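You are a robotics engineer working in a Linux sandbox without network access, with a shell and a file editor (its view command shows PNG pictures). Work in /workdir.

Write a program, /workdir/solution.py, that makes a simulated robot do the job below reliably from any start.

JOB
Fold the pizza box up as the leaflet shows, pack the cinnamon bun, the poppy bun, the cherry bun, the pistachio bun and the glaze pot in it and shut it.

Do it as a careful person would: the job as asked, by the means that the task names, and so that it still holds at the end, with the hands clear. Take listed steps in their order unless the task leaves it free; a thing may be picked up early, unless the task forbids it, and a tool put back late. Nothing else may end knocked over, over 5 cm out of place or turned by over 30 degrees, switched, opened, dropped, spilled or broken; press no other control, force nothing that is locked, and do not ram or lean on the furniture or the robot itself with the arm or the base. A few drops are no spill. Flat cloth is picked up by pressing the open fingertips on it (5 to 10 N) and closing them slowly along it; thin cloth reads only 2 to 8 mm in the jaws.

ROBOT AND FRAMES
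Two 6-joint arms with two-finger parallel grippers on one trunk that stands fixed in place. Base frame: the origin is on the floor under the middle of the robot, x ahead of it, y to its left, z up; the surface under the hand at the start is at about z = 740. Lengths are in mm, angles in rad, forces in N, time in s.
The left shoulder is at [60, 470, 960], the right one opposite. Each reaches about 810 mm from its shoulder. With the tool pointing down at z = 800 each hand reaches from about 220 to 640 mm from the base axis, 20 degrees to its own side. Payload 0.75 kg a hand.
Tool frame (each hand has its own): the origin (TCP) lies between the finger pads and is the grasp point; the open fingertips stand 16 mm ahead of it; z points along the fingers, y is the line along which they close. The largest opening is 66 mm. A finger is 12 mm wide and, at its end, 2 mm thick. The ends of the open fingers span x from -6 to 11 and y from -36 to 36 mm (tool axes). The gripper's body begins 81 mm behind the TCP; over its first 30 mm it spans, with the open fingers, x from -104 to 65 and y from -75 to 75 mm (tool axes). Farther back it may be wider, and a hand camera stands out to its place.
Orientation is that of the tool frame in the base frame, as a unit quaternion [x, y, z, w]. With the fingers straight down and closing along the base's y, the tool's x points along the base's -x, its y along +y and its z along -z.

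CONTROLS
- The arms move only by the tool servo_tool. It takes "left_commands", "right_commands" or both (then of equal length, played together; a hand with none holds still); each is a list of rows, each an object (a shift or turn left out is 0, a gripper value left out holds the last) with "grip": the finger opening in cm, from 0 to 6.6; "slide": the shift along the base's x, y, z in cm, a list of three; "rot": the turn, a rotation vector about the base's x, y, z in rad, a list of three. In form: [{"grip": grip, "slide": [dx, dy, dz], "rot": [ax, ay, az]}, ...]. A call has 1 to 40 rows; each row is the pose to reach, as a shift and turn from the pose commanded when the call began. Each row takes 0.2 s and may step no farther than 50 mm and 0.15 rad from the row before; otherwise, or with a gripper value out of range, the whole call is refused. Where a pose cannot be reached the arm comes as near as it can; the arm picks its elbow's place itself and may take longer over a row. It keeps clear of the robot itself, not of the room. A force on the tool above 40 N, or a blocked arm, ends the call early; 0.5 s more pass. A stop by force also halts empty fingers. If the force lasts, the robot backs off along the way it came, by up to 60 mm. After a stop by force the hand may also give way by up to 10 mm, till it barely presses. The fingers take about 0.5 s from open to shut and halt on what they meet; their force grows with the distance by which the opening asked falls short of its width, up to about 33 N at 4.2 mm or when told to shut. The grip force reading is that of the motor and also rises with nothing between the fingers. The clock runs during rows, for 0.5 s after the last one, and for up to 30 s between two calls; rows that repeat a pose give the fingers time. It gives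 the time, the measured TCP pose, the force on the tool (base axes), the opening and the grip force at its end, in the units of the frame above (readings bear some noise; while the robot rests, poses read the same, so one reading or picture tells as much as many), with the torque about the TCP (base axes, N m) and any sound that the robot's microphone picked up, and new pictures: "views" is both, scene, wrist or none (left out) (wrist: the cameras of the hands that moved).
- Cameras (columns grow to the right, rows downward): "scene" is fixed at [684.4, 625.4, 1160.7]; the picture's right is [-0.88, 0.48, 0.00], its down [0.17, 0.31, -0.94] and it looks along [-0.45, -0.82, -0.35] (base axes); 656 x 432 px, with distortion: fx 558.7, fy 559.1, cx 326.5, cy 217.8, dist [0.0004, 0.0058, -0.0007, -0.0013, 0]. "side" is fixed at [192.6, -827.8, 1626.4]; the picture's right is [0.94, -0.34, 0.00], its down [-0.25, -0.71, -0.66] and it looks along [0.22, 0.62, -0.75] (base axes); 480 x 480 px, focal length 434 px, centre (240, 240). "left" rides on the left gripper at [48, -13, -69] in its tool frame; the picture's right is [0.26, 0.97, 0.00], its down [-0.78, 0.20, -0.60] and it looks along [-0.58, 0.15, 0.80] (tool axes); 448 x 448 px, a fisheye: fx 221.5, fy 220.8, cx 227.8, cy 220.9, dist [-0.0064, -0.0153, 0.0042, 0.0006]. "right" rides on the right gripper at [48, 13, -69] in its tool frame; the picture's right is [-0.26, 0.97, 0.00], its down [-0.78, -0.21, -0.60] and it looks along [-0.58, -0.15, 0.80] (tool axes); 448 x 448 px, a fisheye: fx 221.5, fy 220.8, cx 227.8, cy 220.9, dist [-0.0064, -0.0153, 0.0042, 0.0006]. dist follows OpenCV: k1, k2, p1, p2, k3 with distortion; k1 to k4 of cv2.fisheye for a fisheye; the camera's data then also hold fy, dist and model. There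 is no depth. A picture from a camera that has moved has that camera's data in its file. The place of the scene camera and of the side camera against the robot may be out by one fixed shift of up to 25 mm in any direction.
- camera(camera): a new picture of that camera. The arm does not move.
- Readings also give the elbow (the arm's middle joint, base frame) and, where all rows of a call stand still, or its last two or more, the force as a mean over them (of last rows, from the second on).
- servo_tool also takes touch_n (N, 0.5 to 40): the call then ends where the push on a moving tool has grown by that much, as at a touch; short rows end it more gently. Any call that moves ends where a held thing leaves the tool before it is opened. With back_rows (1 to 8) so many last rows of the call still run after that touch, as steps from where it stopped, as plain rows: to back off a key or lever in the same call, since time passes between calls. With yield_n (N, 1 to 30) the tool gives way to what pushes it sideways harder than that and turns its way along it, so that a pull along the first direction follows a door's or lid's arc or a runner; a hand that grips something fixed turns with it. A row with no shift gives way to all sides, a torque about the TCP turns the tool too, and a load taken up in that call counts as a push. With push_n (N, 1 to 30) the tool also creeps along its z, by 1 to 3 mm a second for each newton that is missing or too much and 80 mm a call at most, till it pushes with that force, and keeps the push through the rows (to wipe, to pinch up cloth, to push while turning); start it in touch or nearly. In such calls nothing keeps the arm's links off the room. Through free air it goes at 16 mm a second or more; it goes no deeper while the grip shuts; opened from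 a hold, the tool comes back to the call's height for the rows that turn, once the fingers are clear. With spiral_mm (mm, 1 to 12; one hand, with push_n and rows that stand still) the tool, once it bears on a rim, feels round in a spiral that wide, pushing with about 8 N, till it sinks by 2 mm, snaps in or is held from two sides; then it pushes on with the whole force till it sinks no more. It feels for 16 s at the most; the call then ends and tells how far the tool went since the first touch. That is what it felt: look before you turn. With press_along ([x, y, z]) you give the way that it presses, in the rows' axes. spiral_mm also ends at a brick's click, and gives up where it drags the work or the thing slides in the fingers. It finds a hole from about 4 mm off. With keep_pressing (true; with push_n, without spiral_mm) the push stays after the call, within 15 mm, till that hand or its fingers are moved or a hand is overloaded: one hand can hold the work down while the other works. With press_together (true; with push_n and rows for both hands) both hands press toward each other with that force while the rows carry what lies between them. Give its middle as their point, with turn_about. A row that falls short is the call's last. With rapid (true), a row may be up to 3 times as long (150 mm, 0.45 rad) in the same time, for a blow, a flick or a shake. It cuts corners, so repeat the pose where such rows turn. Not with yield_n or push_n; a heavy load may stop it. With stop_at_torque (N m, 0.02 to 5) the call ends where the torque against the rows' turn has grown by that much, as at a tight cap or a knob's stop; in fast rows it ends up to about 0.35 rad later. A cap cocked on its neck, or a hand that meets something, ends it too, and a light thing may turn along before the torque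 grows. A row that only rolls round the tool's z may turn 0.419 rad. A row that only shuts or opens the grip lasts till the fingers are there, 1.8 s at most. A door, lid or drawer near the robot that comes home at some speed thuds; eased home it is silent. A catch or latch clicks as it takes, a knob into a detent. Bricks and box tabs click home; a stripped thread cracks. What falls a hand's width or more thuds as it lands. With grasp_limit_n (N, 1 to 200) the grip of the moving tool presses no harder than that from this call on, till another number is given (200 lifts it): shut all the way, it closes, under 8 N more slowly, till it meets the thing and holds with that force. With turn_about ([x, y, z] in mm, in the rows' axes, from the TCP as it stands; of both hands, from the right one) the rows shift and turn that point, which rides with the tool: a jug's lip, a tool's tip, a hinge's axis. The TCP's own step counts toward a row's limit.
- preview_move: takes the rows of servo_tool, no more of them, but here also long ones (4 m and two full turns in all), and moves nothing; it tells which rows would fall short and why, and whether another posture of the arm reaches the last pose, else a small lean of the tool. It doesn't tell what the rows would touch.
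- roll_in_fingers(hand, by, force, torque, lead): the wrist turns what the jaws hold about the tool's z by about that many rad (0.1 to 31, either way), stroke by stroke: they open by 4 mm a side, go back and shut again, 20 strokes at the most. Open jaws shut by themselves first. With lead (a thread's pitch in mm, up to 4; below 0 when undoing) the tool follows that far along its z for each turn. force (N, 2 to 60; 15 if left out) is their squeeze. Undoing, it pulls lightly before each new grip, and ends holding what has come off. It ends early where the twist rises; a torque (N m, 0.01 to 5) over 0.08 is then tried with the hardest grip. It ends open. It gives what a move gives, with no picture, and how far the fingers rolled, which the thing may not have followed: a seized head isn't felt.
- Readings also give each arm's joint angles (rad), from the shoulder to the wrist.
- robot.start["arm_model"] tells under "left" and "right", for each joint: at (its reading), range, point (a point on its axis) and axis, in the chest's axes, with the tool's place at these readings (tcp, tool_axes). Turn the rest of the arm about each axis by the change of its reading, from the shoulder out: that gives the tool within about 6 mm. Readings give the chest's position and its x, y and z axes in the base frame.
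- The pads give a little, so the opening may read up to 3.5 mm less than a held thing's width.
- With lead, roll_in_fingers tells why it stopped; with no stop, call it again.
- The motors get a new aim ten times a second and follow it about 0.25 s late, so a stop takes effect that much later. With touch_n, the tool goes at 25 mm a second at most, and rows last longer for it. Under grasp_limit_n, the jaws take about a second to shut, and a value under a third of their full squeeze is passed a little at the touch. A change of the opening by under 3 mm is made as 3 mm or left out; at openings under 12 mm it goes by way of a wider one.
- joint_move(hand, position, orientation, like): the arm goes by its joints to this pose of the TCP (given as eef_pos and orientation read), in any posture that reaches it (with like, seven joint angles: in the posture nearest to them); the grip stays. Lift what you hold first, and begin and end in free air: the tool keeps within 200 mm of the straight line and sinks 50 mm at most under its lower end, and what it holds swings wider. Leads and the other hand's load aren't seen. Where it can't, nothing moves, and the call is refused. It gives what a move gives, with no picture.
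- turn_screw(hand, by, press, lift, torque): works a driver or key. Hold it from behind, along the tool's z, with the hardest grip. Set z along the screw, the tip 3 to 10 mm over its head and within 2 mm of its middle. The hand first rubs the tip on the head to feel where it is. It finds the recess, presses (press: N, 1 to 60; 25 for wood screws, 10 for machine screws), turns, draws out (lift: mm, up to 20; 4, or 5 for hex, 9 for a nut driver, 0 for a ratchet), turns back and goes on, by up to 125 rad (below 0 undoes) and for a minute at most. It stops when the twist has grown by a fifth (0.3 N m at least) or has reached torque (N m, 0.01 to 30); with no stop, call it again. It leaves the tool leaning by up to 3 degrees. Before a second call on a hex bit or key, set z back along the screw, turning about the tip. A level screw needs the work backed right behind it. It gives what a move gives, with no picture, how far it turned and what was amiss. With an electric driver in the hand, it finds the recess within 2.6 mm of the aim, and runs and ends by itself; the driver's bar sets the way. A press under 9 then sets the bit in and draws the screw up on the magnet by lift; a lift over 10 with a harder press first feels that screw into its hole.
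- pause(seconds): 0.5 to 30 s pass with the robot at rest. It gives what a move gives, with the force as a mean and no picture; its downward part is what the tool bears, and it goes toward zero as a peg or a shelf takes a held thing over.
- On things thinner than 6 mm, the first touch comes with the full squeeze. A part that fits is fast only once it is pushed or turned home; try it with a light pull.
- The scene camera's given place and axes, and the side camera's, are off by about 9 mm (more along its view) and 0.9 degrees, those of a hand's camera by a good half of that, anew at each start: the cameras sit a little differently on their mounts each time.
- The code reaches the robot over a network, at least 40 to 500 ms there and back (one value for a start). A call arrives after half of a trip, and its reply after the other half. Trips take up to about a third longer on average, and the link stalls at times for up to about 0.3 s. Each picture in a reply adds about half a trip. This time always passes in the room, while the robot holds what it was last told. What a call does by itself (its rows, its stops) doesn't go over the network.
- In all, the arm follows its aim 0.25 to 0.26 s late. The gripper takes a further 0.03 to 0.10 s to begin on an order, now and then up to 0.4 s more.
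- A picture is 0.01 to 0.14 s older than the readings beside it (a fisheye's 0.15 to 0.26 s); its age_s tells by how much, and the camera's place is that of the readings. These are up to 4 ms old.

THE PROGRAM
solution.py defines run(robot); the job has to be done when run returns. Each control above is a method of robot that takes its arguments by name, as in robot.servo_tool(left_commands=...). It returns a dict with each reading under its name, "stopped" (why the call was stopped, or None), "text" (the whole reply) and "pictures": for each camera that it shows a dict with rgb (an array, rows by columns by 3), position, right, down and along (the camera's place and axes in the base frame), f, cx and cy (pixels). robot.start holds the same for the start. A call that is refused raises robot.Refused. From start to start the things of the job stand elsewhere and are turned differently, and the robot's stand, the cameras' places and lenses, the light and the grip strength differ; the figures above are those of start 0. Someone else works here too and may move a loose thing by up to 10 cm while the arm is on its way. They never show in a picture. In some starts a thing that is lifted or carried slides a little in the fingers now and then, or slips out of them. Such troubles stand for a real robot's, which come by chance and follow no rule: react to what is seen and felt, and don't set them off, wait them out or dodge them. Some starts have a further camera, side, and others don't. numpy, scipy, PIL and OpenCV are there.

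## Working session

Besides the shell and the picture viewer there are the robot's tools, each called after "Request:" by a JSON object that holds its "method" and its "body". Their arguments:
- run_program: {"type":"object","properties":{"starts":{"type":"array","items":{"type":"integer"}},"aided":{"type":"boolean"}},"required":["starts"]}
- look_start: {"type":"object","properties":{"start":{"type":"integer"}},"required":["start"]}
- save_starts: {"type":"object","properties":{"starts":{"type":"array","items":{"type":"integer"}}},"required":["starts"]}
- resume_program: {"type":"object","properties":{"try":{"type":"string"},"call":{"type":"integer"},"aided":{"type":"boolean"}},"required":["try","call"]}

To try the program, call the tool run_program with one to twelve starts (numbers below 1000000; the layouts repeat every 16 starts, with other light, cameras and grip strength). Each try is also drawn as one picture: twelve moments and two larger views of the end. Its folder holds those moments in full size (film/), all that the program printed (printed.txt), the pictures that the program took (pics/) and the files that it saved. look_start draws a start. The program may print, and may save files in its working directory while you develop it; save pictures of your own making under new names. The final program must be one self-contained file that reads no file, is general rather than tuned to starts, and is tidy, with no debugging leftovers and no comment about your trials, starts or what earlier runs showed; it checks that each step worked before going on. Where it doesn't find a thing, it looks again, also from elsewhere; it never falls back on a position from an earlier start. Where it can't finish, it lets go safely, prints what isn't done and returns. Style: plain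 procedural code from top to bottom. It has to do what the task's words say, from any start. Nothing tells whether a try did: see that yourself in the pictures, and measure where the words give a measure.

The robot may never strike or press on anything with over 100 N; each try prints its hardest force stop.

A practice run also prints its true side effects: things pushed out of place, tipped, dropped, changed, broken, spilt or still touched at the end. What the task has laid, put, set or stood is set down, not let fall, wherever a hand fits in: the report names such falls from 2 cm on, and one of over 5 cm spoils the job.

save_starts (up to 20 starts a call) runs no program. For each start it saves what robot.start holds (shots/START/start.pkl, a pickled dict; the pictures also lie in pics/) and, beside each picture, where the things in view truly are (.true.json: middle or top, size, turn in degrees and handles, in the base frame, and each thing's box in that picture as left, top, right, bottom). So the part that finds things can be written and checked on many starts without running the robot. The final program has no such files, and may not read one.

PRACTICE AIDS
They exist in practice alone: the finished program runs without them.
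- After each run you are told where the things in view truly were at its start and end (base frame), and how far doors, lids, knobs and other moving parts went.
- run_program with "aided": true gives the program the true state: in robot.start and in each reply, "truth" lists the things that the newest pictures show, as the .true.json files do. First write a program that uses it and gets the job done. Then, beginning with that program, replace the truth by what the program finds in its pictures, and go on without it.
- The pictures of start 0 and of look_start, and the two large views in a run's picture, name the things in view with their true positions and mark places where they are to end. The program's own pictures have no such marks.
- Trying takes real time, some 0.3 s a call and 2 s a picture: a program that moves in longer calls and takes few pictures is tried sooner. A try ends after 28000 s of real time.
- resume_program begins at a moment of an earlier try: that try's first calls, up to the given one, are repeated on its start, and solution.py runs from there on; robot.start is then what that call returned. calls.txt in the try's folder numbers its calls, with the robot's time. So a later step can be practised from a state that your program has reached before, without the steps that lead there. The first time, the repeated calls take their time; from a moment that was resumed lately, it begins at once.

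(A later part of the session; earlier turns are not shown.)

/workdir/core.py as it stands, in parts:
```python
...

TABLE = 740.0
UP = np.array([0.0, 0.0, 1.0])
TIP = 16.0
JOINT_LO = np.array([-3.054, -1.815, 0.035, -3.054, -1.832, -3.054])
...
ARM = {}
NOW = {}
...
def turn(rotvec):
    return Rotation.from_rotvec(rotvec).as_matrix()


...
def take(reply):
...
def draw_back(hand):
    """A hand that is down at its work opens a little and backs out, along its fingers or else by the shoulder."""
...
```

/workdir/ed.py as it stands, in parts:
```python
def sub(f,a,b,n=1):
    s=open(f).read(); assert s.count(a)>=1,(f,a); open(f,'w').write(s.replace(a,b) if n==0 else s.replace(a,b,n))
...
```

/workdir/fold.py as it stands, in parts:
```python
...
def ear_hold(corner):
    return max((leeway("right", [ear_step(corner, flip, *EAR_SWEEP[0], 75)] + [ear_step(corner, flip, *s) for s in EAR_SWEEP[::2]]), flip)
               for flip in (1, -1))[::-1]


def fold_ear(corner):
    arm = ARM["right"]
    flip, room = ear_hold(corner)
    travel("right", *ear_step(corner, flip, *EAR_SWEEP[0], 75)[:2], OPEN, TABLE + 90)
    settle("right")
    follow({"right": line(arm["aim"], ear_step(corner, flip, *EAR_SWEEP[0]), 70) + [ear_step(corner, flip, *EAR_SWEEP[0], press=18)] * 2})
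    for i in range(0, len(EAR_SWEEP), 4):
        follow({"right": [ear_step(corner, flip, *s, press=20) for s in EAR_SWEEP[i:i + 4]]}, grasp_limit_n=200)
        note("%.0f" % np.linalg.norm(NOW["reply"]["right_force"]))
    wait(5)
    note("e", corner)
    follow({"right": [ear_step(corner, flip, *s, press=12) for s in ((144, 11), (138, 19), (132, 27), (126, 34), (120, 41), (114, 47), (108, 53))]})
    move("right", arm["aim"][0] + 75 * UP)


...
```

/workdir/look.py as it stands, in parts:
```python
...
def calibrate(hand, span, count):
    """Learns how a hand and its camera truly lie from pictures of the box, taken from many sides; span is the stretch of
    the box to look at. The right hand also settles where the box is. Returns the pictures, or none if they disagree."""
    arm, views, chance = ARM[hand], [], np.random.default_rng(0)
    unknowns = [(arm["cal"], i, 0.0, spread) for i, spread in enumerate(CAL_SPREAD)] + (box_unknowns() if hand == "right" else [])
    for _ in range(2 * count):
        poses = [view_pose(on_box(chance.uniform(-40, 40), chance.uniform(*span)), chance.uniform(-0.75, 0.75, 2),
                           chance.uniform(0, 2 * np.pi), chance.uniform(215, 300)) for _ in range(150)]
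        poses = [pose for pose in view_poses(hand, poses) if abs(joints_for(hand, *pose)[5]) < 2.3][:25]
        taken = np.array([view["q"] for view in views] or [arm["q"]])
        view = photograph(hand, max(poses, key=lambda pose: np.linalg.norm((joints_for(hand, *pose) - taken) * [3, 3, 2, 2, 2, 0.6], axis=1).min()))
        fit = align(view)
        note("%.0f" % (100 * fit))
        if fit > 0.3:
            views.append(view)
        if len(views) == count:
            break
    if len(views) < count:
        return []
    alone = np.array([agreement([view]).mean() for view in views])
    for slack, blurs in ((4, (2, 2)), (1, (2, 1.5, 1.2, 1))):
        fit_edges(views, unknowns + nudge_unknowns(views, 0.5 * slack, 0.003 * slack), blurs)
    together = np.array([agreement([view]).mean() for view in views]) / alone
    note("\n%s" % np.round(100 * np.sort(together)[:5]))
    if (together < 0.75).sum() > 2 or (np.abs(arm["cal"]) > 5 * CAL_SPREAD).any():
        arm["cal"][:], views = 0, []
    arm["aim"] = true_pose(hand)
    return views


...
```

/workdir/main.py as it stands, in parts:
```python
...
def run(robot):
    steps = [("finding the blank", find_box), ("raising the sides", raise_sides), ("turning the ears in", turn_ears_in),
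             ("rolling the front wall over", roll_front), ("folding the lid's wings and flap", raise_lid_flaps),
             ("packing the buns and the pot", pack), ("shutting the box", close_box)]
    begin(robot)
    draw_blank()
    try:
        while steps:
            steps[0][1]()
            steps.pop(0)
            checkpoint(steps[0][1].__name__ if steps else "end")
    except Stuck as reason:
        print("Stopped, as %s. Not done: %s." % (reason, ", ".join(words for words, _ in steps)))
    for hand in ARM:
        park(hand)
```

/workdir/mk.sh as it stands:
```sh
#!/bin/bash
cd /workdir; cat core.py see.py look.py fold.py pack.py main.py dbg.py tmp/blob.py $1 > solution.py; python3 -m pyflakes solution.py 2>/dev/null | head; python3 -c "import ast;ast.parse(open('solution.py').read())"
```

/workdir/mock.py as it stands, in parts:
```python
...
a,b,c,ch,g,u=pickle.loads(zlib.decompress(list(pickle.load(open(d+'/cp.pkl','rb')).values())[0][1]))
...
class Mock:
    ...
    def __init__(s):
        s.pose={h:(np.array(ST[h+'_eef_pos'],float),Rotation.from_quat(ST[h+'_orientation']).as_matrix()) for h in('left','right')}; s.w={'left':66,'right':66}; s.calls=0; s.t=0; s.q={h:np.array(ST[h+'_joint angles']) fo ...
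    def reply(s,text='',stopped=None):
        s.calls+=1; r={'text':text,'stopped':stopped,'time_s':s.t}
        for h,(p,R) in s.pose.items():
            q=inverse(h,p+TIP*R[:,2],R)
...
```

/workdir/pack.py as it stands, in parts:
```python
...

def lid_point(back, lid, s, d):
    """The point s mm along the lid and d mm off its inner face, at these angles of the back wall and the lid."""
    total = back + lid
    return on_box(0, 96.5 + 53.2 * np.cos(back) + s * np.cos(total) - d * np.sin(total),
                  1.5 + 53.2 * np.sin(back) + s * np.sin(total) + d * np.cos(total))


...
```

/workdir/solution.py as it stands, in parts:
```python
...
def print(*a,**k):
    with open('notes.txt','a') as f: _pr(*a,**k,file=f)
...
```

```bash
cd /workdir && mkdir -p keep/099 && cp core.py see.py look.py fold.py pack.py main.py keep/099/ && for r in runs/099_*; do echo $r; grep -o 'F-\?[0-9]*:[0-9-]*/[0-9-]*/[0-9-]*' $r/notes.txt | tr '\n' ' ' | cut -c1-500; echo; done; for r in 198 204; do ./nt.sh runs/099_start$r "CP (pack|close_box|end)" | cut -c1-1100; ./nt.sh runs/099_start$r "CP raise_lid" | grep -o '\[room[^]]*\]' | tr '\n' ' '; echo; done
```

```text
runs/099_start198
F-1:44/54/1 F6:65/54/1 F6:85/53/1 F-6:89/51/1 F7:88/54/1 F7:90/55/4 F8:92/57/11 F10:91/53/37 F16:91/52/47 F6:89/97/55 F8:89/97/63 

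runs/099_start199
F-1:45/52/1 F4:62/52/1 F4:83/52/1 F-4:82/53/1 F4:85/59/2 F4:88/60/5 F5:89/68/7 F7:89/88/9 F12:91/90/16 F19:91/86/32 F9:90/98/60 

runs/099_start200
F-1:46/53/-0 F4:66/53/-0 F6:86/53/-0 F-5:85/53/-0 F5:87/57/2 F6:90/58/4 F7:91/62/9 F10:91/59/32 F4:88/87/45 F7:89/97/50 F4:89/97/62 

runs/099_start202
F-3:42/52/1 F7:64/52/1 F6:84/52/1 F-3:87/52/1 F6:90/57/2 F8:91/58/4 F7:91/61/13 F11:91/59/33 F4:88/86/49 F6:89/96/52 F2:89/89/74 

runs/099_start204
F-2:43/55/0 F5:66/55/0 F7:85/55/0 F-6:89/54/0 F5:87/58/1 F5:89/58/4 F6:91/61/10 F11:91/58/32 F14:91/51/57 F6:88/95/52 F11:90/98/60 

runs/099_start205
F-2:45/50/2 F6:65/50/2 F6:86/50/2 F-6:87/50/2 F4:88/56/3 F5:91/58/5 F8:91/60/16 F12:91/58/34 F3:88/83/50 F8:89/96/50 F10:90/97/61 

CP pack call 892 t=2062 box 388,-118 y181  [cin r 0.105 l0.42] . w43.3 g0.9 .  [pop l 0.088 l-0.42] . w43.3 g0.5 .  [pop r 0.113 l0.15] . w43.3 g0.0 .  [che l 0.061 l-0.42] . w43.3 g0.4 .  [pis l 0.059 l-0.42] . w43.3 g0.2 .  [gla l 0.074 l-0.42] (-0.39 -8.1,-6.2)gla:-4,-36,-0 | f88/2  [gla l 0.065 l-0.30] . w39.9 g7.1 .  [gla r 0.085 l-0.30] . w41.8 g6.7 . | f100/2 <0.69>cin:0,-2,-0 <0.63>pis:0,-0,0 <0.60>che:1,0,-0 <0.70>pop:-2,0,-0 <0.97>gla:0,-1,0 
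CP close_box call 1180 t=2522 box 388,-119 y181 | f108/2 lift:0/9/84/85/84 |bw 20(0) l 1(-2) 118:0/27/84/85/84 L2 L2 L3:0/44/84/85/85 L3 L4 L4:0/61/84/87/87 L2 L9 L22:0/70/101/87/87 sight [ 57.  65.  65.  67. -21.] |bw 72(47) l 16(37) f86/7 e1.7,-26.2,0.1 sight [55. 66. 63. 65.  7.] |bw 64(47) l 19(37) e-1.2,-6.4,-1.0 118:47/53/85/85/84 L1 L1 L2:47/58/85/86/86 L3 L2 L3:47/62/86/87/87 L1 L2 L2:47/80/103/88/88 out:47/80/96/88/88 press:47/90/90/88/88 off:47/90/90/88/88 sight [  4.   6.   6.   4. -21.] |l 86(90) 
CP end call 1285 t=2771 box 390,-124 y181 
[room -15,0.12>40 to 420,-168 y180] [room -23,0.07>40 to 486,-204 y180] [room 38,-0.00>35 to 456,-336 y186] [room 24,0.01>45 to 498,-180 y174] [room 40,-1.00>7 to 390,-120 y180] [room 5,0.12] 
CP pack call 763 t=1748 box 383,-40 y180  [cin l 0.072 l0.42] . w43.2 g1.0 .  [pop l 0.076 l0.42] . w43.2 g0.4 .  [che l 0.061 l0.42] . w43.2 g0.8 .  [pis l 0.094 l0.00] . w43.2 g0.3 .  [gla l 0.102 l-0.30] . w39.9 g7.2 . | f96/2 <0.78>cin:-0,-1,0 <0.66>pop:-1,-0,-0 <0.71>che:-1,1,-0 <0.77>pis:2,0,-0 <0.97>gla:0,-0,0 
CP close_box call 942 t=2023 box 384,-38 y181 | f95/2 lift:0/11/84/87/86 |bw 20(0) l 0(-2) 118:0/27/84/86/86 L1 L1 L1:0/44/84/86/86 L1 L2 L3:0/61/84/87/87 L5 L3 L3:0/80/104/88/88 out:0/83/95/88/88 press:0/92/89/88/88 off:0/92/89/88/88 sight [  6.   7.   7.   7. -15.] |l 86(92) 
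CP end call 1002 t=2169 box 386,-34 y181 
[room -41,0.07>41 to 432,-336 y192] [room 10,0.02>42 to 492,-108 y162] [room 34,0.11>8 to 384,-42 y180] [room 7,0.12] 
```

View /workdir/runs/099_start198/film.png

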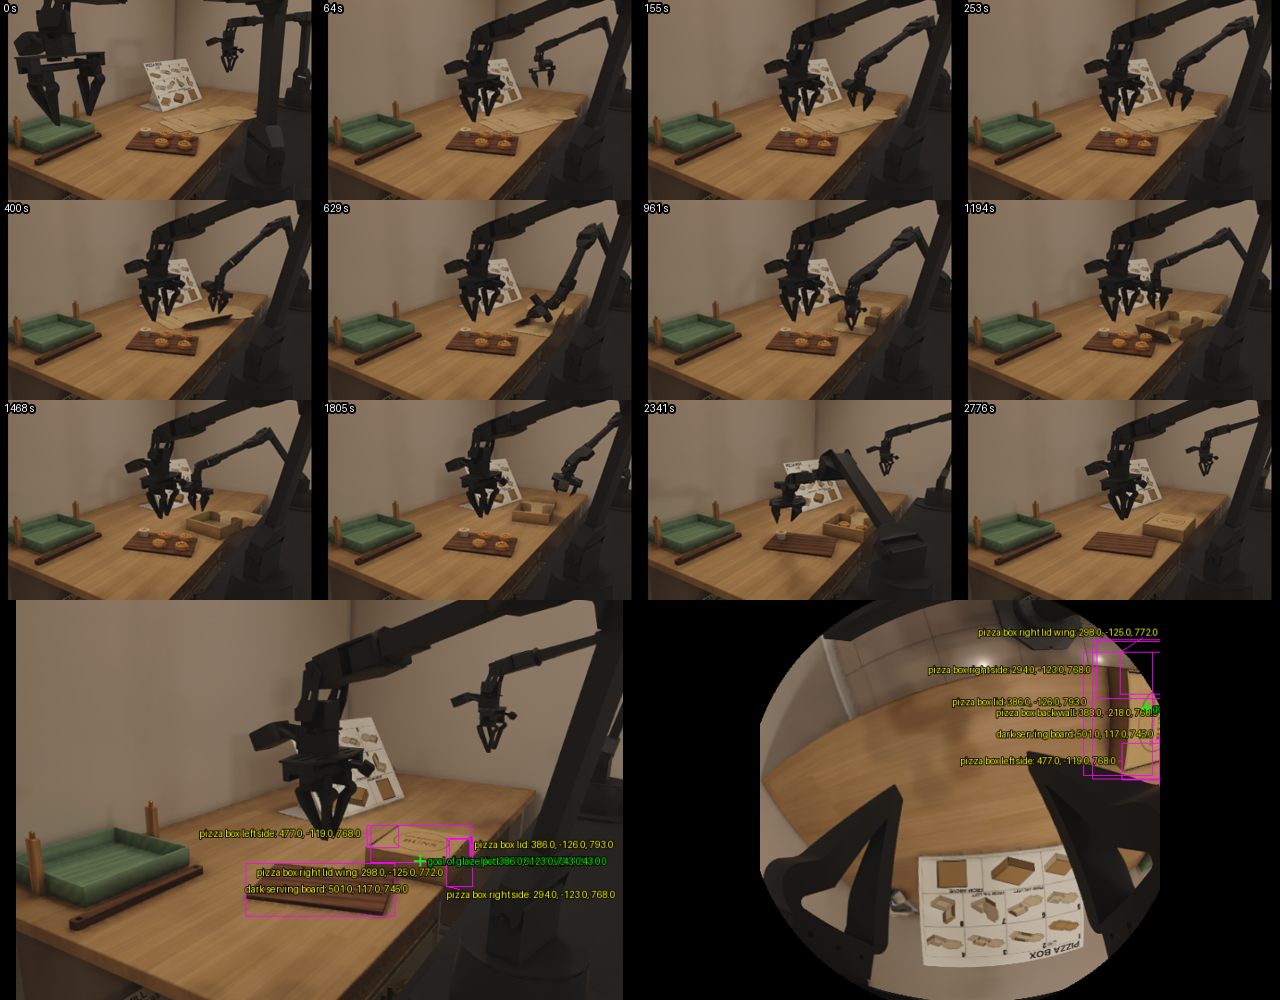

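```bash
cd /workdir && python3 - <<'E'
from ed import *
sub('main.py','''    except Stuck as reason:
        print("Stopped, as %s. Not done: %s." % (reason, ", ".join(words for words, _ in steps)))
    for hand in ARM:
''','''    except (Stuck, robot.Refused, ValueError) as reason:
        print("Stopped: %s. Not done: %s." % (reason, ", ".join(words for words, _ in steps)))
        for hand in ("right", "left"):
            draw_back(hand)
    for hand in ARM:
''')
sub('look.py','''        taken = np.array([view["q"] for view in views] or [arm["q"]])
''','''        if not poses:
            break
        taken = np.array([view["q"] for view in views] or [arm["q"]])
''')
sub('fold.py','flip, room = ear_hold(corner)','flip = ear_hold(corner)[0]')
E
cat > fin.py <<'E'
# builds the final solution.py without debugging lines
import re,ast
HEAD='''"""Folds a pizza box from its flat blank, packs four buns and a glaze pot in it and shuts it.

The parts, from top to bottom: moving the arms, seeing the box, folding, packing, shutting, and run(), which takes the
steps in turn. Lengths are in mm and angles in rad unless named otherwise. The hands' cameras are calibrated against
the blank itself, and each step is looked at afterwards and done again if it didn't take.
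"""
'''
def title(t): return '\n\n# ---- %s ----\n'%t
parts=[]
for f in ('core.py','see.py','look.py','fold.py','pack.py','main.py'):
    s=open(f).read()
    s=''.join(l for l in s.splitlines(True) if not re.match(r'\s*(note|checkpoint)\(|\s*NOW\["fit"\]',l))
    parts.append(s)
core,see,look,fold,pack,main=parts
core=core.replace('\n\nTABLE = 740.0',"\n"+title('Moving the arms')+'\nTABLE = 740.0')
pack=pack.replace('\n\n\ndef lid_point(','\n'+title('Shutting the lid')+'\n\ndef lid_point(')
src=HEAD+core+title('Seeing the box')+see[1:]+look+title('Folding')+fold[1:]+title('Packing')+pack[1:]+title('The job')+main
src=src.replace('Rotation\n\n\n# ----','Rotation\n\n\n# ----')
ast.parse(src); assert not re.search(r'\bnote\(|checkpoint|\bDB\b|truth',src)
open('solution.py','w').write(src)
t=ast.parse(src)
names={n.id for n in ast.walk(t) if isinstance(n,ast.Name) and isinstance(n.ctx,ast.Load)}
print('unused top:',[n.name for n in t.body if isinstance(n,ast.FunctionDef) and n.name not in names]+[x.id for n in t.body if isinstance(n,ast.Assign) for g in n.targets for x in ast.walk(g) if isinstance(x,ast.Name) and x.id not in names])
for f in t.body:
    if isinstance(f,ast.FunctionDef):
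        st={n.id for n in ast.walk(f) if isinstance(n,ast.Name) and isinstance(n.ctx,ast.Store)}|{a.arg for g in ast.walk(f) if isinstance(g,ast.FunctionDef) for a in g.args.args}
        ld={n.id for n in ast.walk(f) if isinstance(n,ast.Name) and isinstance(n.ctx,ast.Load)}
        if st-ld-{'_'}: print(f.name,st-ld-{'_'})
print(len(src.splitlines()),'lines; longest',max(map(len,src.splitlines())))
E
python3 fin.py; grep -n -B3 -A4 '^# ----' solution.py | cut -c1-110; python3 mock.py 078_start103 0.03 1 | tail -2 | cut -c1-600
```

```text
unused top: ['run']
1628 lines; longest 161
14-from scipy.spatial.transform import Rotation
15-
16-
17:# ---- Moving the arms ----
18-
19-TABLE = 740.0
20-UP = np.array([0.0, 0.0, 1.0])
21-TIP = 16.0
--
335-    return False
336-
337-
338:# ---- Seeing the box ----
339-
340-BOX = {"at": np.array([0.0, 0.0, TABLE]), "yaw": np.pi}
341-CARD = 3.0
342-OPEN = 66.0
--
762-    raise Stuck("the blank is not to be seen")
763-
764-
765:# ---- Folding ----
766-
767-# Flaps that are raised off the table: the middle of the crease, the way the flap points, its width, and t
768-# along the crease where a hand may take it.
769-FLAPS = {"right side": ((91.5, 0), (1, 0), 53.0, (0, -40, 40)), "left side": ((-91.5, 0), (-1, 0), 53.0, (
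--
1227-    raise Stuck("the front wall's tabs don't click home")
1228-
1229-
1230:# ---- Packing ----
1231-
1232-BUN, POT = 27.0, 21.5
1233-GOODS = {"cinnamon bun": BUN, "poppy bun": BUN, "cherry bun": BUN, "pistachio bun": BUN, "glaze pot": POT
1234-SLOTS = dict(zip(GOODS, ((41, 42), (-41, 42), (-41, -40), (41, -40), (0, 1))))
--
1453-    raise Stuck("the box could not be packed")
1454-
1455-
1456:# ---- Shutting the lid ----
1457-
1458-
1459-def lid_point(back, lid, s, d):
1460-    """The point s mm along the lid and d mm off its inner face, at these angles of the back wall and the
--
1584-    raise Stuck("the lid does not stay shut")
1585-
1586-
1587:# ---- The job ----
1588-
1589-
1590-def raise_sides():
1591-    for name in ("right side", "left side"):
|2 rs0 STOP@ ['bite', 'attempt'] SHORT ['stopped in row 1'] STOP@ ['travel', 'attempt'] SHORT ['stopped in row 1'] |2 rs0 [room 21,0.12>42 to 444,-258 y183] STOP@ ['travel', 'attempt'] SHORT ['stopped in row 1'] |2 [room 42,0.12] STOP@ ['bite', 'attempt'] SHORT ['stopped in row 1'] |2 rs0 [room 42,0.12] STOP@ ['bite', 'attempt'] SHORT ['stopped in row 1'] |2 rs0 [room 42,0.12] |2 rs18 |2 rs36 |2 rs87 STOP@ ['travel', 'attempt'] SHORT ['stopped in row 1'] |2 ls0 |2 ls18 STOP@ ['bite', 'attempt'] SHORT ['stopped in row 1'] |2 ls18 [room 38,0.08>44 to 432,-240 y180] |2 [room 44,0.12] STOP@ ['trav
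END layout 7 calls 1055 t 1848 cpu 33 box [330. -78. 740.] 180
```

Request:
{"method": "run_program", "body": {"starts": [1001,1003,1006,1007,1008,1009,1010,1011], "aided": false}}

```text
start 1001: the program ran to its end; ended at 2437 s after 967 calls; force stops 0; side effects: none; picture: runs/100_start1001/film.png
truly, at the start (base frame, mm): pizza box middle [433.0, -163.0, 741.0], turned 167.0 degrees; cinnamon bun middle [403.0, 127.0, 762.0]; pizza box inside top [432.0, -165.0, 743.0], turned 167.0 degrees; poppy bun middle [416.0, 216.0, 762.0]; cherry bun middle [492.0, 115.0, 762.0]; pistachio bun middle [504.0, 203.0, 762.0]; glaze pot middle [581.0, 102.0, 764.0], turned -98.0 degrees; pizza box right side middle [318.0, -136.0, 741.0], turned to -0.0 degrees (shut 90.0, open 0.0); pizza box front wall middle [461.0, -43.0, 741.0], turned to -0.0 degrees (shut 90.0, open 0.0); pizza box right front ear middle [346.0, -17.0, 741.0], turned to -0.0 degrees (shut 90.0, open 0.0); pizza box wall top middle [467.0, -14.0, 741.0], turned to -0.0 degrees (shut 90.0, open 0.0); pizza box back wall middle [405.0, -283.0, 741.0], turned to -0.0 degrees (shut 90.0, open 0.0); pizza box left side middle [548.0, -190.0, 741.0], turned to -0.0 degrees (shut 90.0, open 0.0); pizza box right back ear middle [290.0, -255.0, 741.0], turned to 0.0 degrees (shut 90.0, open 0.0); pizza box inner wall middle [474.0, 15.0, 741.0], turned to -0.0 degrees (shut 90.0, open 0.0); dark serving board middle [498.0, 159.0, 745.0], turned -98.0 degrees
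truly, at the end (base frame, mm): pizza box middle [383.0, -35.0, 741.0], turned -179.0 degrees; cinnamon bun middle [340.0, -74.0, 755.0]; pizza box inside top [383.0, -37.0, 743.0], turned -179.0 degrees; poppy bun middle [425.0, -77.0, 755.0]; cherry bun middle [427.0, 11.0, 755.0]; pistachio bun middle [343.0, 8.0, 755.0]; glaze pot middle [383.0, -37.0, 757.0], turned -158.0 degrees; dark serving board middle [498.0, 159.0, 745.0], turned -98.0 degrees; pizza box wall top middle [382.0, 58.0, 795.0], turned to 80.3 degrees (shut 90.0, open 0.0); pizza box front wall middle [382.0, 62.0, 768.0], turned to 89.6 degrees (shut 90.0, open 0.0); pizza box right front ear middle [319.0, 57.0, 768.0], turned to 89.6 degrees (shut 90.0, open 0.0); pizza box back wall middle [384.0, -132.0, 768.0], turned to 90.4 degrees (shut 90.0, open 0.0); pizza box right back ear middle [321.0, -129.0, 768.0], turned to 90.0 degrees (shut 90.0, open 0.0); pizza box inner wall middle [382.0, 54.0, 770.0], turned to 98.8 degrees (shut 90.0, open 0.0); pizza box lid flap middle [382.0, 51.0, 766.0], turned to 88.7 degrees (shut 90.0, open 0.0); pizza box left front ear middle [444.0, 59.0, 768.0], turned to 89.6 degrees (shut 90.0, open 0.0)
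truly, parts that move: pizza box right side turns from 90 (shut) to 0 (open) degrees: -0 at the start, -0 to 139.5 on the way, 89.5 at the end; pizza box front wall turns from 90 (shut) to 0 (open) degrees: -0 at the start, -0.1 to 91.4 on the way, 89.6 at the end; pizza box right front ear turns from 90 (shut) to 0 (open) degrees: -0 at the start, -6.9 to 143.9 on the way, 89.6 at the end; pizza box wall top turns from 90 (shut) to 0 (open) degrees: -0 at the start, -0 to 96.6 on the way, 80.3 at the end; pizza box back wall turns from 90 (shut) to 0 (open) degrees: -0 at the start, -0.3 to 90.4 on the way, 90.4 at the end; pizza box left side turns from 90 (shut) to 0 (open) degrees: -0 at the start, -0 to 141.2 on the way, 89.5 at the end; pizza box right back ear turns from 90 (shut) to 0 (open) degrees: 0 at the start, -7.2 to 146.3 on the way, 90 at the end; pizza box inner wall turns from 90 (shut) to 0 (open) degrees: -0 at the start, -3.4 to 108.9 on the way, 98.8 at the end

start 1003: the program ran to its end; ended at 2187 s after 1028 calls; force stops 0; side effects: none; picture: runs/100_start1003/film.png
truly, at the start (base frame, mm): pizza box middle [360.0, -155.0, 741.0], turned -167.0 degrees; cinnamon bun middle [324.0, 124.0, 762.0]; pizza box inside top [361.0, -157.0, 743.0], turned -167.0 degrees; poppy bun middle [312.0, 213.0, 762.0]; cherry bun middle [414.0, 137.0, 762.0]; pistachio bun middle [400.0, 225.0, 762.0]; glaze pot middle [502.0, 150.0, 764.0], turned -82.0 degrees; pizza box front wall middle [332.0, -35.0, 741.0], turned to -0.0 degrees (shut 90.0, open 0.0); pizza box wall top middle [325.0, -6.0, 741.0], turned to -0.0 degrees (shut 90.0, open 0.0); pizza box inner wall middle [319.0, 23.0, 741.0], turned to 0.0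 degrees (shut 90.0, open 0.0); pizza box left front ear middle [447.0, -9.0, 741.0], turned to -0.0 degrees (shut 90.0, open 0.0); pizza box right front ear middle [217.0, -63.0, 741.0], turned to -0.0 degrees (shut 90.0, open 0.0); pizza box left side middle [475.0, -128.0, 741.0], turned to 0.0 degrees (shut 90.0, open 0.0); pizza box right side middle [245.0, -182.0, 741.0], turned to 0.0 degrees (shut 90.0, open 0.0); pizza box back wall middle [388.0, -275.0, 741.0], turned to -0.0 degrees (shut 90.0, open 0.0); dark serving board middle [407.0, 181.0, 745.0], turned -82.0 degrees
truly, at the end (base frame, mm): pizza box middle [300.0, -34.0, 741.0], turned 180.0 degrees; cinnamon bun middle [346.0, 5.0, 755.0]; pizza box inside top [300.0, -36.0, 743.0], turned 180.0 degrees; poppy bun middle [343.0, -81.0, 755.0]; cherry bun middle [262.0, -74.0, 755.0]; pistachio bun middle [263.0, 6.0, 755.0]; glaze pot middle [303.0, -34.0, 757.0], turned -52.0 degrees; dark serving board middle [407.0, 181.0, 745.0], turned -82.0 degrees; box leaflet middle [684.0, -440.0, 873.0], turned -109.0 degrees; pizza box wall top middle [301.0, 59.0, 795.0], turned to 81.1 degrees (shut 90.0, open 0.0); pizza box front wall middle [301.0, 62.0, 768.0], turned to 89.5 degrees (shut 90.0, open 0.0); pizza box left front ear middle [363.0, 58.0, 768.0], turned to 89.6 degrees (shut 90.0, open 0.0); pizza box back wall middle [299.0, -131.0, 768.0], turned to 90.3 degrees (shut 90.0, open 0.0); pizza box inner wall middle [301.0, 55.0, 769.0], turned to 98.0 degrees (shut 90.0, open 0.0); pizza box left back ear middle [362.0, -128.0, 768.0], turned to 89.8 degrees (shut 90.0, open 0.0); pizza box lid flap middle [301.0, 52.0, 766.0], turned to 88.5 degrees (shut 90.0, open 0.0)
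truly, parts that move: pizza box front wall turns from 90 (shut) to 0 (open) degrees: -0 at the start, -0.2 to 91.3 on the way, 89.5 at the end; pizza box wall top turns from 90 (shut) to 0 (open) degrees: -0 at the start, -0.1 to 96.6 on the way, 81.1 at the end; pizza box inner wall turns from 90 (shut) to 0 (open) degrees: 0 at the start, -1.7 to 110.6 on the way, 98 at the end; pizza box left front ear turns from 90 (shut) to 0 (open) degrees: -0 at the start, -10.6 to 143.7 on the way, 89.6 at the end; pizza box right front ear turns from 90 (shut) to 0 (open) degrees: -0 at the start, -9.1 to 144.7 on the way, 89.6 at the end; pizza box left side turns from 90 (shut) to 0 (open) degrees: 0 at the start, 0 to 141.2 on the way, 89.5 at the end; pizza box right side turns from 90 (shut) to 0 (open) degrees: 0 at the start, 0 to 140.5 on the way, 89.5 at the end; pizza box back wall turns from 90 (shut) to 0 (open) degrees: -0 at the start, -0.4 to 90.3 on the way, 90.3 at the end

start 1006: the program ran to its end; ended at 2291 s after 1082 calls; force stops 0; side effects: none; picture: runs/100_start1006/film.png
truly, at the start (base frame, mm): pizza box middle [329.0, -258.0, 741.0], turned -177.0 degrees; cinnamon bun middle [327.0, 14.0, 762.0]; pizza box inside top [329.0, -260.0, 743.0], turned -177.0 degrees; poppy bun middle [319.0, 103.0, 762.0]; cherry bun middle [417.0, 21.0, 762.0]; pistachio bun middle [409.0, 110.0, 762.0]; glaze pot middle [506.0, 29.0, 764.0], turned -85.0 degrees; pizza box front wall middle [323.0, -135.0, 741.0], turned to -0.0 degrees (shut 90.0, open 0.0); pizza box left side middle [447.0, -253.0, 741.0], turned to 0.0 degrees (shut 90.0, open 0.0); pizza box wall top middle [322.0, -105.0, 741.0], turned to -0.0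 degrees (shut 90.0, open 0.0); pizza box left front ear middle [441.0, -130.0, 741.0], turned to -0.0 degrees (shut 90.0, open 0.0); pizza box right side middle [211.0, -264.0, 741.0], turned to -0.0 degrees (shut 90.0, open 0.0); pizza box inner wall middle [320.0, -76.0, 741.0], turned to 0.0 degrees (shut 90.0, open 0.0); pizza box back wall middle [335.0, -381.0, 741.0], turned to -0.0 degrees (shut 90.0, open 0.0); pizza box right front ear middle [205.0, -142.0, 741.0], turned to -0.0 degrees (shut 90.0, open 0.0); pizza box left back ear middle [453.0, -375.0, 741.0], turned to 0.0 degrees (shut 90.0, open 0.0)
truly, at the end (base frame, mm): pizza box middle [297.0, -160.0, 741.0], turned -177.0 degrees; cinnamon bun middle [259.0, -201.0, 755.0]; pizza box inside top [297.0, -161.0, 743.0], turned -177.0 degrees; poppy bun middle [339.0, -197.0, 755.0]; cherry bun middle [334.0, -116.0, 755.0]; pistachio bun middle [254.0, -116.0, 755.0]; glaze pot middle [301.0, -160.0, 757.0], turned -68.0 degrees; pizza box back wall middle [302.0, -256.0, 768.0], turned to 90.4 degrees (shut 90.0, open 0.0); pizza box left back ear middle [365.0, -249.0, 768.0], turned to 90.0 degrees (shut 90.0, open 0.0); pizza box right back ear middle [240.0, -256.0, 768.0], turned to 90.0 degrees (shut 90.0, open 0.0); pizza box lid middle [297.0, -164.0, 791.0], turned to 91.6 degrees (shut 90.0, open 0.0); pizza box left lid wing middle [385.0, -157.0, 770.0], turned to 88.0 degrees (shut 90.0, open 0.0); box leaflet middle [688.0, -579.0, 873.0], turned -107.0 degrees; pizza box left side middle [389.0, -155.0, 768.0], turned to 89.5 degrees (shut 90.0, open 0.0); pizza box right lid wing middle [210.0, -166.0, 770.0], turned to 88.0 degrees (shut 90.0, open 0.0); pizza box right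 side middle [206.0, -165.0, 768.0], turned to 89.5 degrees (shut 90.0, open 0.0)
truly, parts that move: pizza box front wall turns from 90 (shut) to 0 (open) degrees: -0 at the start, -0.2 to 91.3 on the way, 89.5 at the end; pizza box left side turns from 90 (shut) to 0 (open) degrees: 0 at the start, 0 to 141.4 on the way, 89.5 at the end; pizza box wall top turns from 90 (shut) to 0 (open) degrees: -0 at the start, -0 to 96.4 on the way, 80.8 at the end; pizza box left front ear turns from 90 (shut) to 0 (open) degrees: -0 at the start, -11 to 143.6 on the way, 89.6 at the end; pizza box right side turns from 90 (shut) to 0 (open) degrees: -0 at the start, -0 to 140.9 on the way, 89.5 at the end; pizza box inner wall turns from 90 (shut) to 0 (open) degrees: 0 at the start, -3 to 109.3 on the way, 98.3 at the end; pizza box back wall turns from 90 (shut) to 0 (open) degrees: -0 at the start, -0.6 to 90.4 on the way, 90.4 at the end; pizza box right front ear turns from 90 (shut) to 0 (open) degrees: -0 at the start, -10 to 145.2 on the way, 89.6 at the end

start 1007: the program ran to its end; ended at 2904 s after 1302 calls; force stops 2, the hardest at 40 N; side effects: none; picture: runs/100_start1007/film.png
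truly, at the start (base frame, mm): pizza box middle [439.0, -218.0, 741.0], turned 167.0 degrees; cinnamon bun middle [348.0, 98.0, 762.0]; pizza box inside top [438.0, -220.0, 743.0], turned 167.0 degrees; poppy bun middle [345.0, 188.0, 762.0]; cherry bun middle [439.0, 102.0, 762.0]; pistachio bun middle [435.0, 191.0, 762.0]; glaze pot middle [528.0, 106.0, 764.0], turned -88.0 degrees; pizza box right side middle [324.0, -191.0, 741.0], turned to 0.0 degrees (shut 90.0, open 0.0); pizza box right front ear middle [352.0, -72.0, 741.0], turned to -0.0 degrees (shut 90.0, open 0.0); pizza box front wall middle [467.0, -99.0, 741.0], turned to -0.0 degrees (shut 90.0, open 0.0); pizza box wall top middle [474.0, -69.0, 741.0], turned to -0.0 degrees (shut 90.0, open 0.0); pizza box right back ear middle [295.0, -310.0, 741.0], turned to 0.0 degrees (shut 90.0, open 0.0); pizza box back wall middle [410.0, -338.0, 741.0], turned to -0.0 degrees (shut 90.0, open 0.0); pizza box inner wall middle [481.0, -41.0, 741.0], turned to 0.0 degrees (shut 90.0, open 0.0); pizza box left side middle [554.0, -246.0, 741.0], turned to 0.0 degrees (shut 90.0, open 0.0); pizza box left front ear middle [582.0, -127.0, 741.0], turned to -0.0 degrees (shut 90.0, open 0.0)
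truly, at the end (base frame, mm): pizza box middle [331.0, -49.0, 741.0], turned 179.0 degrees; cinnamon bun middle [290.0, -85.0, 755.0]; pizza box inside top [331.0, -50.0, 743.0], turned 179.0 degrees; poppy bun middle [371.0, -89.0, 755.0]; cherry bun middle [371.0, -10.0, 755.0]; pistachio bun middle [293.0, -5.0, 755.0]; glaze pot middle [332.0, -55.0, 757.0], turned -132.0 degrees; dark serving board middle [436.0, 147.0, 745.0], turned -88.0 degrees; pizza box back wall middle [330.0, -145.0, 768.0], turned to 90.4 degrees (shut 90.0, open 0.0); pizza box wall top middle [332.0, 45.0, 795.0], turned to 81.2 degrees (shut 90.0, open 0.0); pizza box left back ear middle [393.0, -142.0, 768.0], turned to 90.0 degrees (shut 90.0, open 0.0); pizza box right back ear middle [268.0, -141.0, 768.0], turned to 90.0 degrees (shut 90.0, open 0.0); pizza box front wall middle [332.0, 48.0, 768.0], turned to 89.5 degrees (shut 90.0, open 0.0); pizza box inner wall middle [332.0, 41.0, 769.0], turned to 97.9 degrees (shut 90.0, open 0.0); pizza box left front ear middle [395.0, 44.0, 768.0], turned to 89.6 degrees (shut 90.0, open 0.0); pizza box right front ear middle [270.0, 45.0, 768.0], turned to 89.6 degrees (shut 90.0, open 0.0)
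truly, parts that move: pizza box right side turns from 90 (shut) to 0 (open) degrees: 0 at the start, 0 to 140.5 on the way, 89.5 at the end; pizza box right front ear turns from 90 (shut) to 0 (open) degrees: -0 at the start, -9.1 to 145.3 on the way, 89.6 at the end; pizza box front wall turns from 90 (shut) to 0 (open) degrees: -0 at the start, -0.2 to 90.6 on the way, 89.5 at the end; pizza box wall top turns from 90 (shut) to 0 (open) degrees: -0 at the start, -0 to 98.5 on the way, 81.2 at the end; pizza box right back ear turns from 90 (shut) to 0 (open) degrees: 0 at the start, -9.4 to 147 on the way, 90 at the end; pizza box back wall turns from 90 (shut) to 0 (open) degrees: -0 at the start, -0.4 to 90.4 on the way, 90.4 at the end; pizza box inner wall turns from 90 (shut) to 0 (open) degrees: 0 at the start, -4.1 to 106 on the way, 97.9 at the end; pizza box left side turns from 90 (shut) to 0 (open) degrees: 0 at the start, 0 to 141.7 on the way, 89.5 at the end

start 1008: the program ran to its end; ended at 2576 s after 1153 calls; force stops 0; side effects: none; picture: runs/100_start1008/film.png
truly, at the start (base frame, mm): pizza box middle [431.0, -176.0, 741.0], turned -175.0 degrees; cinnamon bun middle [328.0, 72.0, 762.0]; pizza box inside top [431.0, -178.0, 743.0], turned -175.0 degrees; poppy bun middle [294.0, 155.0, 762.0]; cherry bun middle [412.0, 106.0, 762.0]; pistachio bun middle [377.0, 189.0, 762.0]; glaze pot middle [495.0, 140.0, 764.0], turned -68.0 degrees; pizza box right side middle [313.0, -187.0, 741.0], turned to 0.0 degrees (shut 90.0, open 0.0); dark serving board middle [394.0, 148.0, 745.0], turned -68.0 degrees; pizza box right front ear middle [302.0, -65.0, 741.0], turned to -0.0 degrees (shut 90.0, open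 0.0); pizza box front wall middle [419.0, -54.0, 741.0], turned to -0.0 degrees (shut 90.0, open 0.0); pizza box wall top middle [416.0, -24.0, 741.0], turned to -0.0 degrees (shut 90.0, open 0.0); pizza box inner wall middle [414.0, 5.0, 741.0], turned to 0.0 degrees (shut 90.0, open 0.0); pizza box right back ear middle [325.0, -309.0, 741.0], turned to 0.0 degrees (shut 90.0, open 0.0); pizza box back wall middle [442.0, -299.0, 741.0], turned to -0.0 degrees (shut 90.0, open 0.0); pizza box left side middle [548.0, -165.0, 741.0], turned to 0.0 degrees (shut 90.0, open 0.0)
truly, at the end (base frame, mm): pizza box middle [303.0, -52.0, 747.0], turned 179.0 degrees; cinnamon bun middle [261.0, -101.0, 757.0]; pizza box inside top [303.0, -54.0, 749.0], turned 179.0 degrees; poppy bun middle [347.0, -101.0, 757.0]; cherry bun middle [341.0, -15.0, 763.0]; pistachio bun middle [259.0, -20.0, 762.0]; glaze pot middle [297.0, -62.0, 763.0], turned -115.0 degrees; dark serving board middle [395.0, 154.0, 745.0], turned -70.0 degrees; pizza box back wall middle [302.0, -150.0, 768.0], turned to 90.4 degrees (shut 90.0, open 0.0); pizza box left back ear middle [365.0, -146.0, 768.0], turned to 92.7 degrees (shut 90.0, open 0.0); pizza box wall top middle [304.0, 38.0, 806.0], turned to 81.3 degrees (shut 90.0, open 0.0); box leaflet middle [708.0, -505.0, 873.0], turned -93.0 degrees; dark trug handle middle [675.0, 390.0, 748.0], turned -90.0 degrees; pizza box front wall middle [304.0, 43.0, 779.0], turned to 89.5 degrees (shut 90.0, open 0.0); pizza box left front ear middle [367.0, 39.0, 779.0], turned to 89.6 degrees (shut 90.0, open 0.0); pizza box right back ear middle [240.0, -144.0, 768.0], turned to 92.7 degrees (shut 90.0, open 0.0)
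truly, parts that move: pizza box right side turns from 90 (shut) to 0 (open) degrees: 0 at the start, 0 to 140.6 on the way, 89.6 at the end; pizza box right front ear turns from 90 (shut) to 0 (open) degrees: -0 at the start, -9.4 to 145.2 on the way, 89.6 at the end; pizza box front wall turns from 90 (shut) to 0 (open) degrees: -0 at the start, -0.2 to 91.3 on the way, 89.5 at the end; pizza box wall top turns from 90 (shut) to 0 (open) degrees: -0 at the start, -0 to 98.5 on the way, 81.3 at the end; pizza box inner wall turns from 90 (shut) to 0 (open) degrees: 0 at the start, -3.6 to 105.6 on the way, 97.9 at the end; pizza box right back ear turns from 90 (shut) to 0 (open) degrees: 0 at the start, -9.6 to 146.3 on the way, 92.7 at the end; pizza box back wall turns from 90 (shut) to 0 (open) degrees: -0 at the start, -0.6 to 90.4 on the way, 90.4 at the end; pizza box left side turns from 90 (shut) to 0 (open) degrees: 0 at the start, 0 to 141.5 on the way, 89.6 at the end

start 1009: the program ran to its end; ended at 2309 s after 929 calls; force stops 0; side effects: none; picture: runs/100_start1009/film.png
truly, at the start (base frame, mm): pizza box middle [346.0, -193.0, 741.0], turned 179.0 degrees; cinnamon bun middle [338.0, 108.0, 762.0]; pizza box inside top [346.0, -194.0, 743.0], turned 179.0 degrees; poppy bun middle [342.0, 198.0, 762.0]; cherry bun middle [428.0, 104.0, 762.0]; pistachio bun middle [432.0, 194.0, 762.0]; glaze pot middle [518.0, 100.0, 764.0], turned -92.0 degrees; dark serving board middle [430.0, 149.0, 745.0], turned -92.0 degrees; pizza box right front ear middle [231.0, -68.0, 741.0], turned to -0.0 degrees (shut 90.0, open 0.0); pizza box inner wall middle [350.0, -10.0, 741.0], turned to 0.0 degrees (shut 90.0, open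 0.0); pizza box front wall middle [349.0, -69.0, 741.0], turned to -0.0 degrees (shut 90.0, open 0.0); pizza box wall top middle [349.0, -40.0, 741.0], turned to -0.0 degrees (shut 90.0, open 0.0); pizza box right side middle [228.0, -190.0, 741.0], turned to 0.0 degrees (shut 90.0, open 0.0); pizza box left front ear middle [467.0, -73.0, 741.0], turned to -0.0 degrees (shut 90.0, open 0.0); pizza box left side middle [464.0, -195.0, 741.0], turned to 0.0 degrees (shut 90.0, open 0.0); pizza box right back ear middle [226.0, -313.0, 741.0], turned to 0.0 degrees (shut 90.0, open 0.0)
truly, at the end (base frame, mm): pizza box middle [305.0, -54.0, 741.0], turned -179.0 degrees; cinnamon bun middle [262.0, -100.0, 755.0]; pizza box inside top [305.0, -56.0, 743.0], turned -179.0 degrees; poppy bun middle [344.0, -96.0, 755.0]; cherry bun middle [342.0, -11.0, 755.0]; pistachio bun middle [259.0, -14.0, 755.0]; glaze pot middle [302.0, -57.0, 757.0], turned -137.0 degrees; dark serving board middle [430.0, 149.0, 745.0], turned -92.0 degrees; pizza box back wall middle [306.0, -150.0, 768.0], turned to 90.4 degrees (shut 90.0, open 0.0); pizza box left back ear middle [369.0, -146.0, 768.0], turned to 90.0 degrees (shut 90.0, open 0.0); pizza box wall top middle [304.0, 39.0, 795.0], turned to 80.6 degrees (shut 90.0, open 0.0); pizza box right back ear middle [244.0, -148.0, 768.0], turned to 90.0 degrees (shut 90.0, open 0.0); dark trug handle middle [675.0, 440.0, 748.0], turned -90.0 degrees; pizza box front wall middle [304.0, 43.0, 768.0], turned to 89.5 degrees (shut 90.0, open 0.0); pizza box left front ear middle [366.0, 40.0, 768.0], turned to 89.6 degrees (shut 90.0, open 0.0); pizza box inner wall middle [304.0, 36.0, 770.0], turned to 98.6 degrees (shut 90.0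, open 0.0)
truly, parts that move: pizza box right front ear turns from 90 (shut) to 0 (open) degrees: -0 at the start, -9 to 145.2 on the way, 89.6 at the end; pizza box inner wall turns from 90 (shut) to 0 (open) degrees: 0 at the start, -3.5 to 110.2 on the way, 98.6 at the end; pizza box front wall turns from 90 (shut) to 0 (open) degrees: -0 at the start, -0.1 to 91.3 on the way, 89.5 at the end; pizza box wall top turns from 90 (shut) to 0 (open) degrees: -0 at the start, -0.1 to 97 on the way, 80.6 at the end; pizza box right side turns from 90 (shut) to 0 (open) degrees: 0 at the start, 0 to 140.4 on the way, 89.5 at the end; pizza box left front ear turns from 90 (shut) to 0 (open) degrees: -0 at the start, -10.9 to 142.8 on the way, 89.6 at the end; pizza box left side turns from 90 (shut) to 0 (open) degrees: 0 at the start, 0 to 141.3 on the way, 89.5 at the end; pizza box right back ear turns from 90 (shut) to 0 (open) degrees: 0 at the start, -9.2 to 146.2 on the way, 90 at the end

start 1010: the program ran to its end; ended at 2475 s after 939 calls; force stops 0; side effects: none; picture: runs/100_start1010/film.png
truly, at the start (base frame, mm): pizza box middle [433.0, -201.0, 741.0], turned 170.0 degrees; cinnamon bun middle [394.0, 164.0, 762.0]; pizza box inside top [433.0, -203.0, 743.0], turned 170.0 degrees; poppy bun middle [398.0, 254.0, 762.0]; cherry bun middle [484.0, 160.0, 762.0]; pistachio bun middle [488.0, 249.0, 762.0]; glaze pot middle [574.0, 156.0, 764.0], turned -93.0 degrees; pizza box right front ear middle [338.0, -60.0, 741.0], turned to -0.0 degrees (shut 90.0, open 0.0); pizza box right side middle [317.0, -181.0, 741.0], turned to 0.0 degrees (shut 90.0, open 0.0); pizza box front wall middle [454.0, -80.0, 741.0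], turned to -0.0 degrees (shut 90.0, open 0.0); dark serving board middle [486.0, 205.0, 745.0], turned -93.0 degrees; pizza box wall top middle [460.0, -50.0, 741.0], turned to -0.0 degrees (shut 90.0, open 0.0); pizza box inner wall middle [465.0, -21.0, 741.0], turned to -0.0 degrees (shut 90.0, open 0.0); pizza box right back ear middle [296.0, -302.0, 741.0], turned to 0.0 degrees (shut 90.0, open 0.0); pizza box back wall middle [412.0, -323.0, 741.0], turned to -0.0 degrees (shut 90.0, open 0.0); pizza box left front ear middle [571.0, -101.0, 741.0], turned to -0.0 degrees (shut 90.0, open 0.0)
truly, at the end (base frame, mm): pizza box middle [334.0, -2.0, 742.0], turned 180.0 degrees; cinnamon bun middle [394.0, 164.0, 762.0]; pizza box inside top [334.0, -4.0, 743.0], turned 180.0 degrees; poppy bun middle [398.0, 254.0, 762.0]; cherry bun middle [484.0, 160.0, 762.0]; pistachio bun middle [488.0, 249.0, 762.0]; glaze pot middle [574.0, 156.0, 764.0], turned -93.0 degrees; pizza box lid flap middle [334.0, -337.0, 763.0], turned to 83.7 degrees (shut 90.0, open 0.0); pizza box left lid wing middle [423.0, -247.0, 762.0], turned to 86.3 degrees (shut 90.0, open 0.0); pizza box right lid wing middle [246.0, -247.0, 762.0], turned to 85.9 degrees (shut 90.0, open 0.0); pizza box lid middle [334.0, -243.0, 741.0], turned to 0.2 degrees (shut 90.0, open 0.0); dark serving board middle [486.0, 205.0, 745.0], turned -93.0 degrees; pizza box wall top middle [334.0, 91.0, 795.0], turned to 80.3 degrees (shut 90.0, open 0.0); pizza box front wall middle [334.0, 95.0, 768.0], turned to 89.5 degrees (shut 90.0, open 0.0); pizza box inner wall middle [334.0, 88.0, 770.0], turned to 98.8 degrees (shut 90.0, open 0.0); pizza box left front ear middle [397.0, 91.0, 769.0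], turned to 89.6 degrees (shut 90.0, open 0.0)
truly, parts that move: pizza box right front ear turns from 90 (shut) to 0 (open) degrees: -0 at the start, -9.5 to 145.9 on the way, 89.6 at the end; pizza box right side turns from 90 (shut) to 0 (open) degrees: 0 at the start, 0 to 140.7 on the way, 88.7 at the end; pizza box front wall turns from 90 (shut) to 0 (open) degrees: -0 at the start, -0.2 to 90 on the way, 89.5 at the end; pizza box wall top turns from 90 (shut) to 0 (open) degrees: -0 at the start, -0.1 to 97.8 on the way, 80.3 at the end; pizza box inner wall turns from 90 (shut) to 0 (open) degrees: -0 at the start, -3.6 to 110.4 on the way, 98.8 at the end; pizza box right back ear turns from 90 (shut) to 0 (open) degrees: 0 at the start, -9.8 to 146.6 on the way, 85.1 at the end; pizza box back wall turns from 90 (shut) to 0 (open) degrees: -0 at the start, -0.5 to 0.2 on the way, -0.2 at the end; pizza box left front ear turns from 90 (shut) to 0 (open) degrees: -0 at the start, -10.6 to 144.4 on the way, 89.6 at the end
Stopped: not to be found: glaze pot. Not done: packing the buns and the pot, shutting the box.

start 1011: the program ran to its end; ended at 2802 s after 1220 calls; force stops 0; side effects: none; picture: runs/100_start1011/film.png
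truly, at the start (base frame, mm): pizza box middle [392.0, -210.0, 741.0], turned -167.0 degrees; cinnamon bun middle [327.0, 106.0, 762.0]; pizza box inside top [392.0, -212.0, 743.0], turned -167.0 degrees; poppy bun middle [328.0, 196.0, 762.0]; cherry bun middle [418.0, 105.0, 762.0]; pistachio bun middle [418.0, 195.0, 762.0]; glaze pot middle [507.0, 105.0, 764.0], turned -90.0 degrees; dark serving board middle [418.0, 150.0, 745.0], turned -90.0 degrees; pizza box right front ear middle [249.0, -118.0, 741.0], turned to -0.0 degrees (shut 90.0, open 0.0); pizza box front wall middle [364.0, -90.0, 741.0], turned to -0.0 degrees (shut 90.0, open 0.0); pizza box right side middle [277.0, -237.0, 741.0], turned to 0.0 degrees (shut 90.0, open 0.0); pizza box wall top middle [357.0, -61.0, 741.0], turned to -0.0 degrees (shut 90.0, open 0.0); pizza box inner wall middle [350.0, -33.0, 741.0], turned to 0.0 degrees (shut 90.0, open 0.0); pizza box left front ear middle [479.0, -64.0, 741.0], turned to -0.0 degrees (shut 90.0, open 0.0); pizza box left side middle [507.0, -183.0, 741.0], turned to 0.0 degrees (shut 90.0, open 0.0); pizza box right back ear middle [305.0, -357.0, 741.0], turned to 0.0 degrees (shut 90.0, open 0.0)
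truly, at the end (base frame, mm): pizza box middle [310.0, -51.0, 741.0], turned 180.0 degrees; cinnamon bun middle [268.0, -90.0, 755.0]; pizza box inside top [310.0, -52.0, 743.0], turned 180.0 degrees; poppy bun middle [351.0, -88.0, 755.0]; cherry bun middle [349.0, -1.0, 755.0]; pistachio bun middle [268.0, -4.0, 755.0]; glaze pot middle [308.0, -48.0, 757.0], turned -45.0 degrees; dark serving board middle [418.0, 150.0, 745.0], turned -90.0 degrees; pizza box back wall middle [309.0, -147.0, 768.0], turned to 90.4 degrees (shut 90.0, open 0.0); pizza box wall top middle [310.0, 43.0, 795.0], turned to 80.8 degrees (shut 90.0, open 0.0); pizza box left back ear middle [372.0, -144.0, 768.0], turned to 90.0 degrees (shut 90.0, open 0.0); dark trug handle middle [675.0, 440.0, 748.0], turned -90.0 degrees; pizza box front wall middle [310.0, 46.0, 768.0], turned to 89.5 degrees (shut 90.0, open 0.0); pizza box right back ear middle [247.0, -143.0, 768.0], turned to 90.0 degrees (shut 90.0, open 0.0); pizza box left front ear middle [373.0, 43.0, 768.0], turned to 89.6 degrees (shut 90.0, open 0.0); pizza box inner wall middle [310.0, 39.0, 769.0], turned to 98.3 degrees (shut 90.0, open 0.0)
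truly, parts that move: pizza box right front ear turns from 90 (shut) to 0 (open) degrees: -0 at the start, -8.9 to 146.5 on the way, 89.6 at the end; pizza box front wall turns from 90 (shut) to 0 (open) degrees: -0 at the start, -0.1 to 91.3 on the way, 89.5 at the end; pizza box right side turns from 90 (shut) to 0 (open) degrees: 0 at the start, 0 to 140.4 on the way, 89.5 at the end; pizza box wall top turns from 90 (shut) to 0 (open) degrees: -0 at the start, -0.1 to 97.1 on the way, 80.8 at the end; pizza box inner wall turns from 90 (shut) to 0 (open) degrees: 0 at the start, -4 to 109 on the way, 98.3 at the end; pizza box left front ear turns from 90 (shut) to 0 (open) degrees: -0 at the start, -11.7 to 143.8 on the way, 89.6 at the end; pizza box left side turns from 90 (shut) to 0 (open) degrees: 0 at the start, 0 to 141.7 on the way, 89.5 at the end; pizza box right back ear turns from 90 (shut) to 0 (open) degrees: 0 at the start, -9.1 to 145.1 on the way, 90 at the end
```

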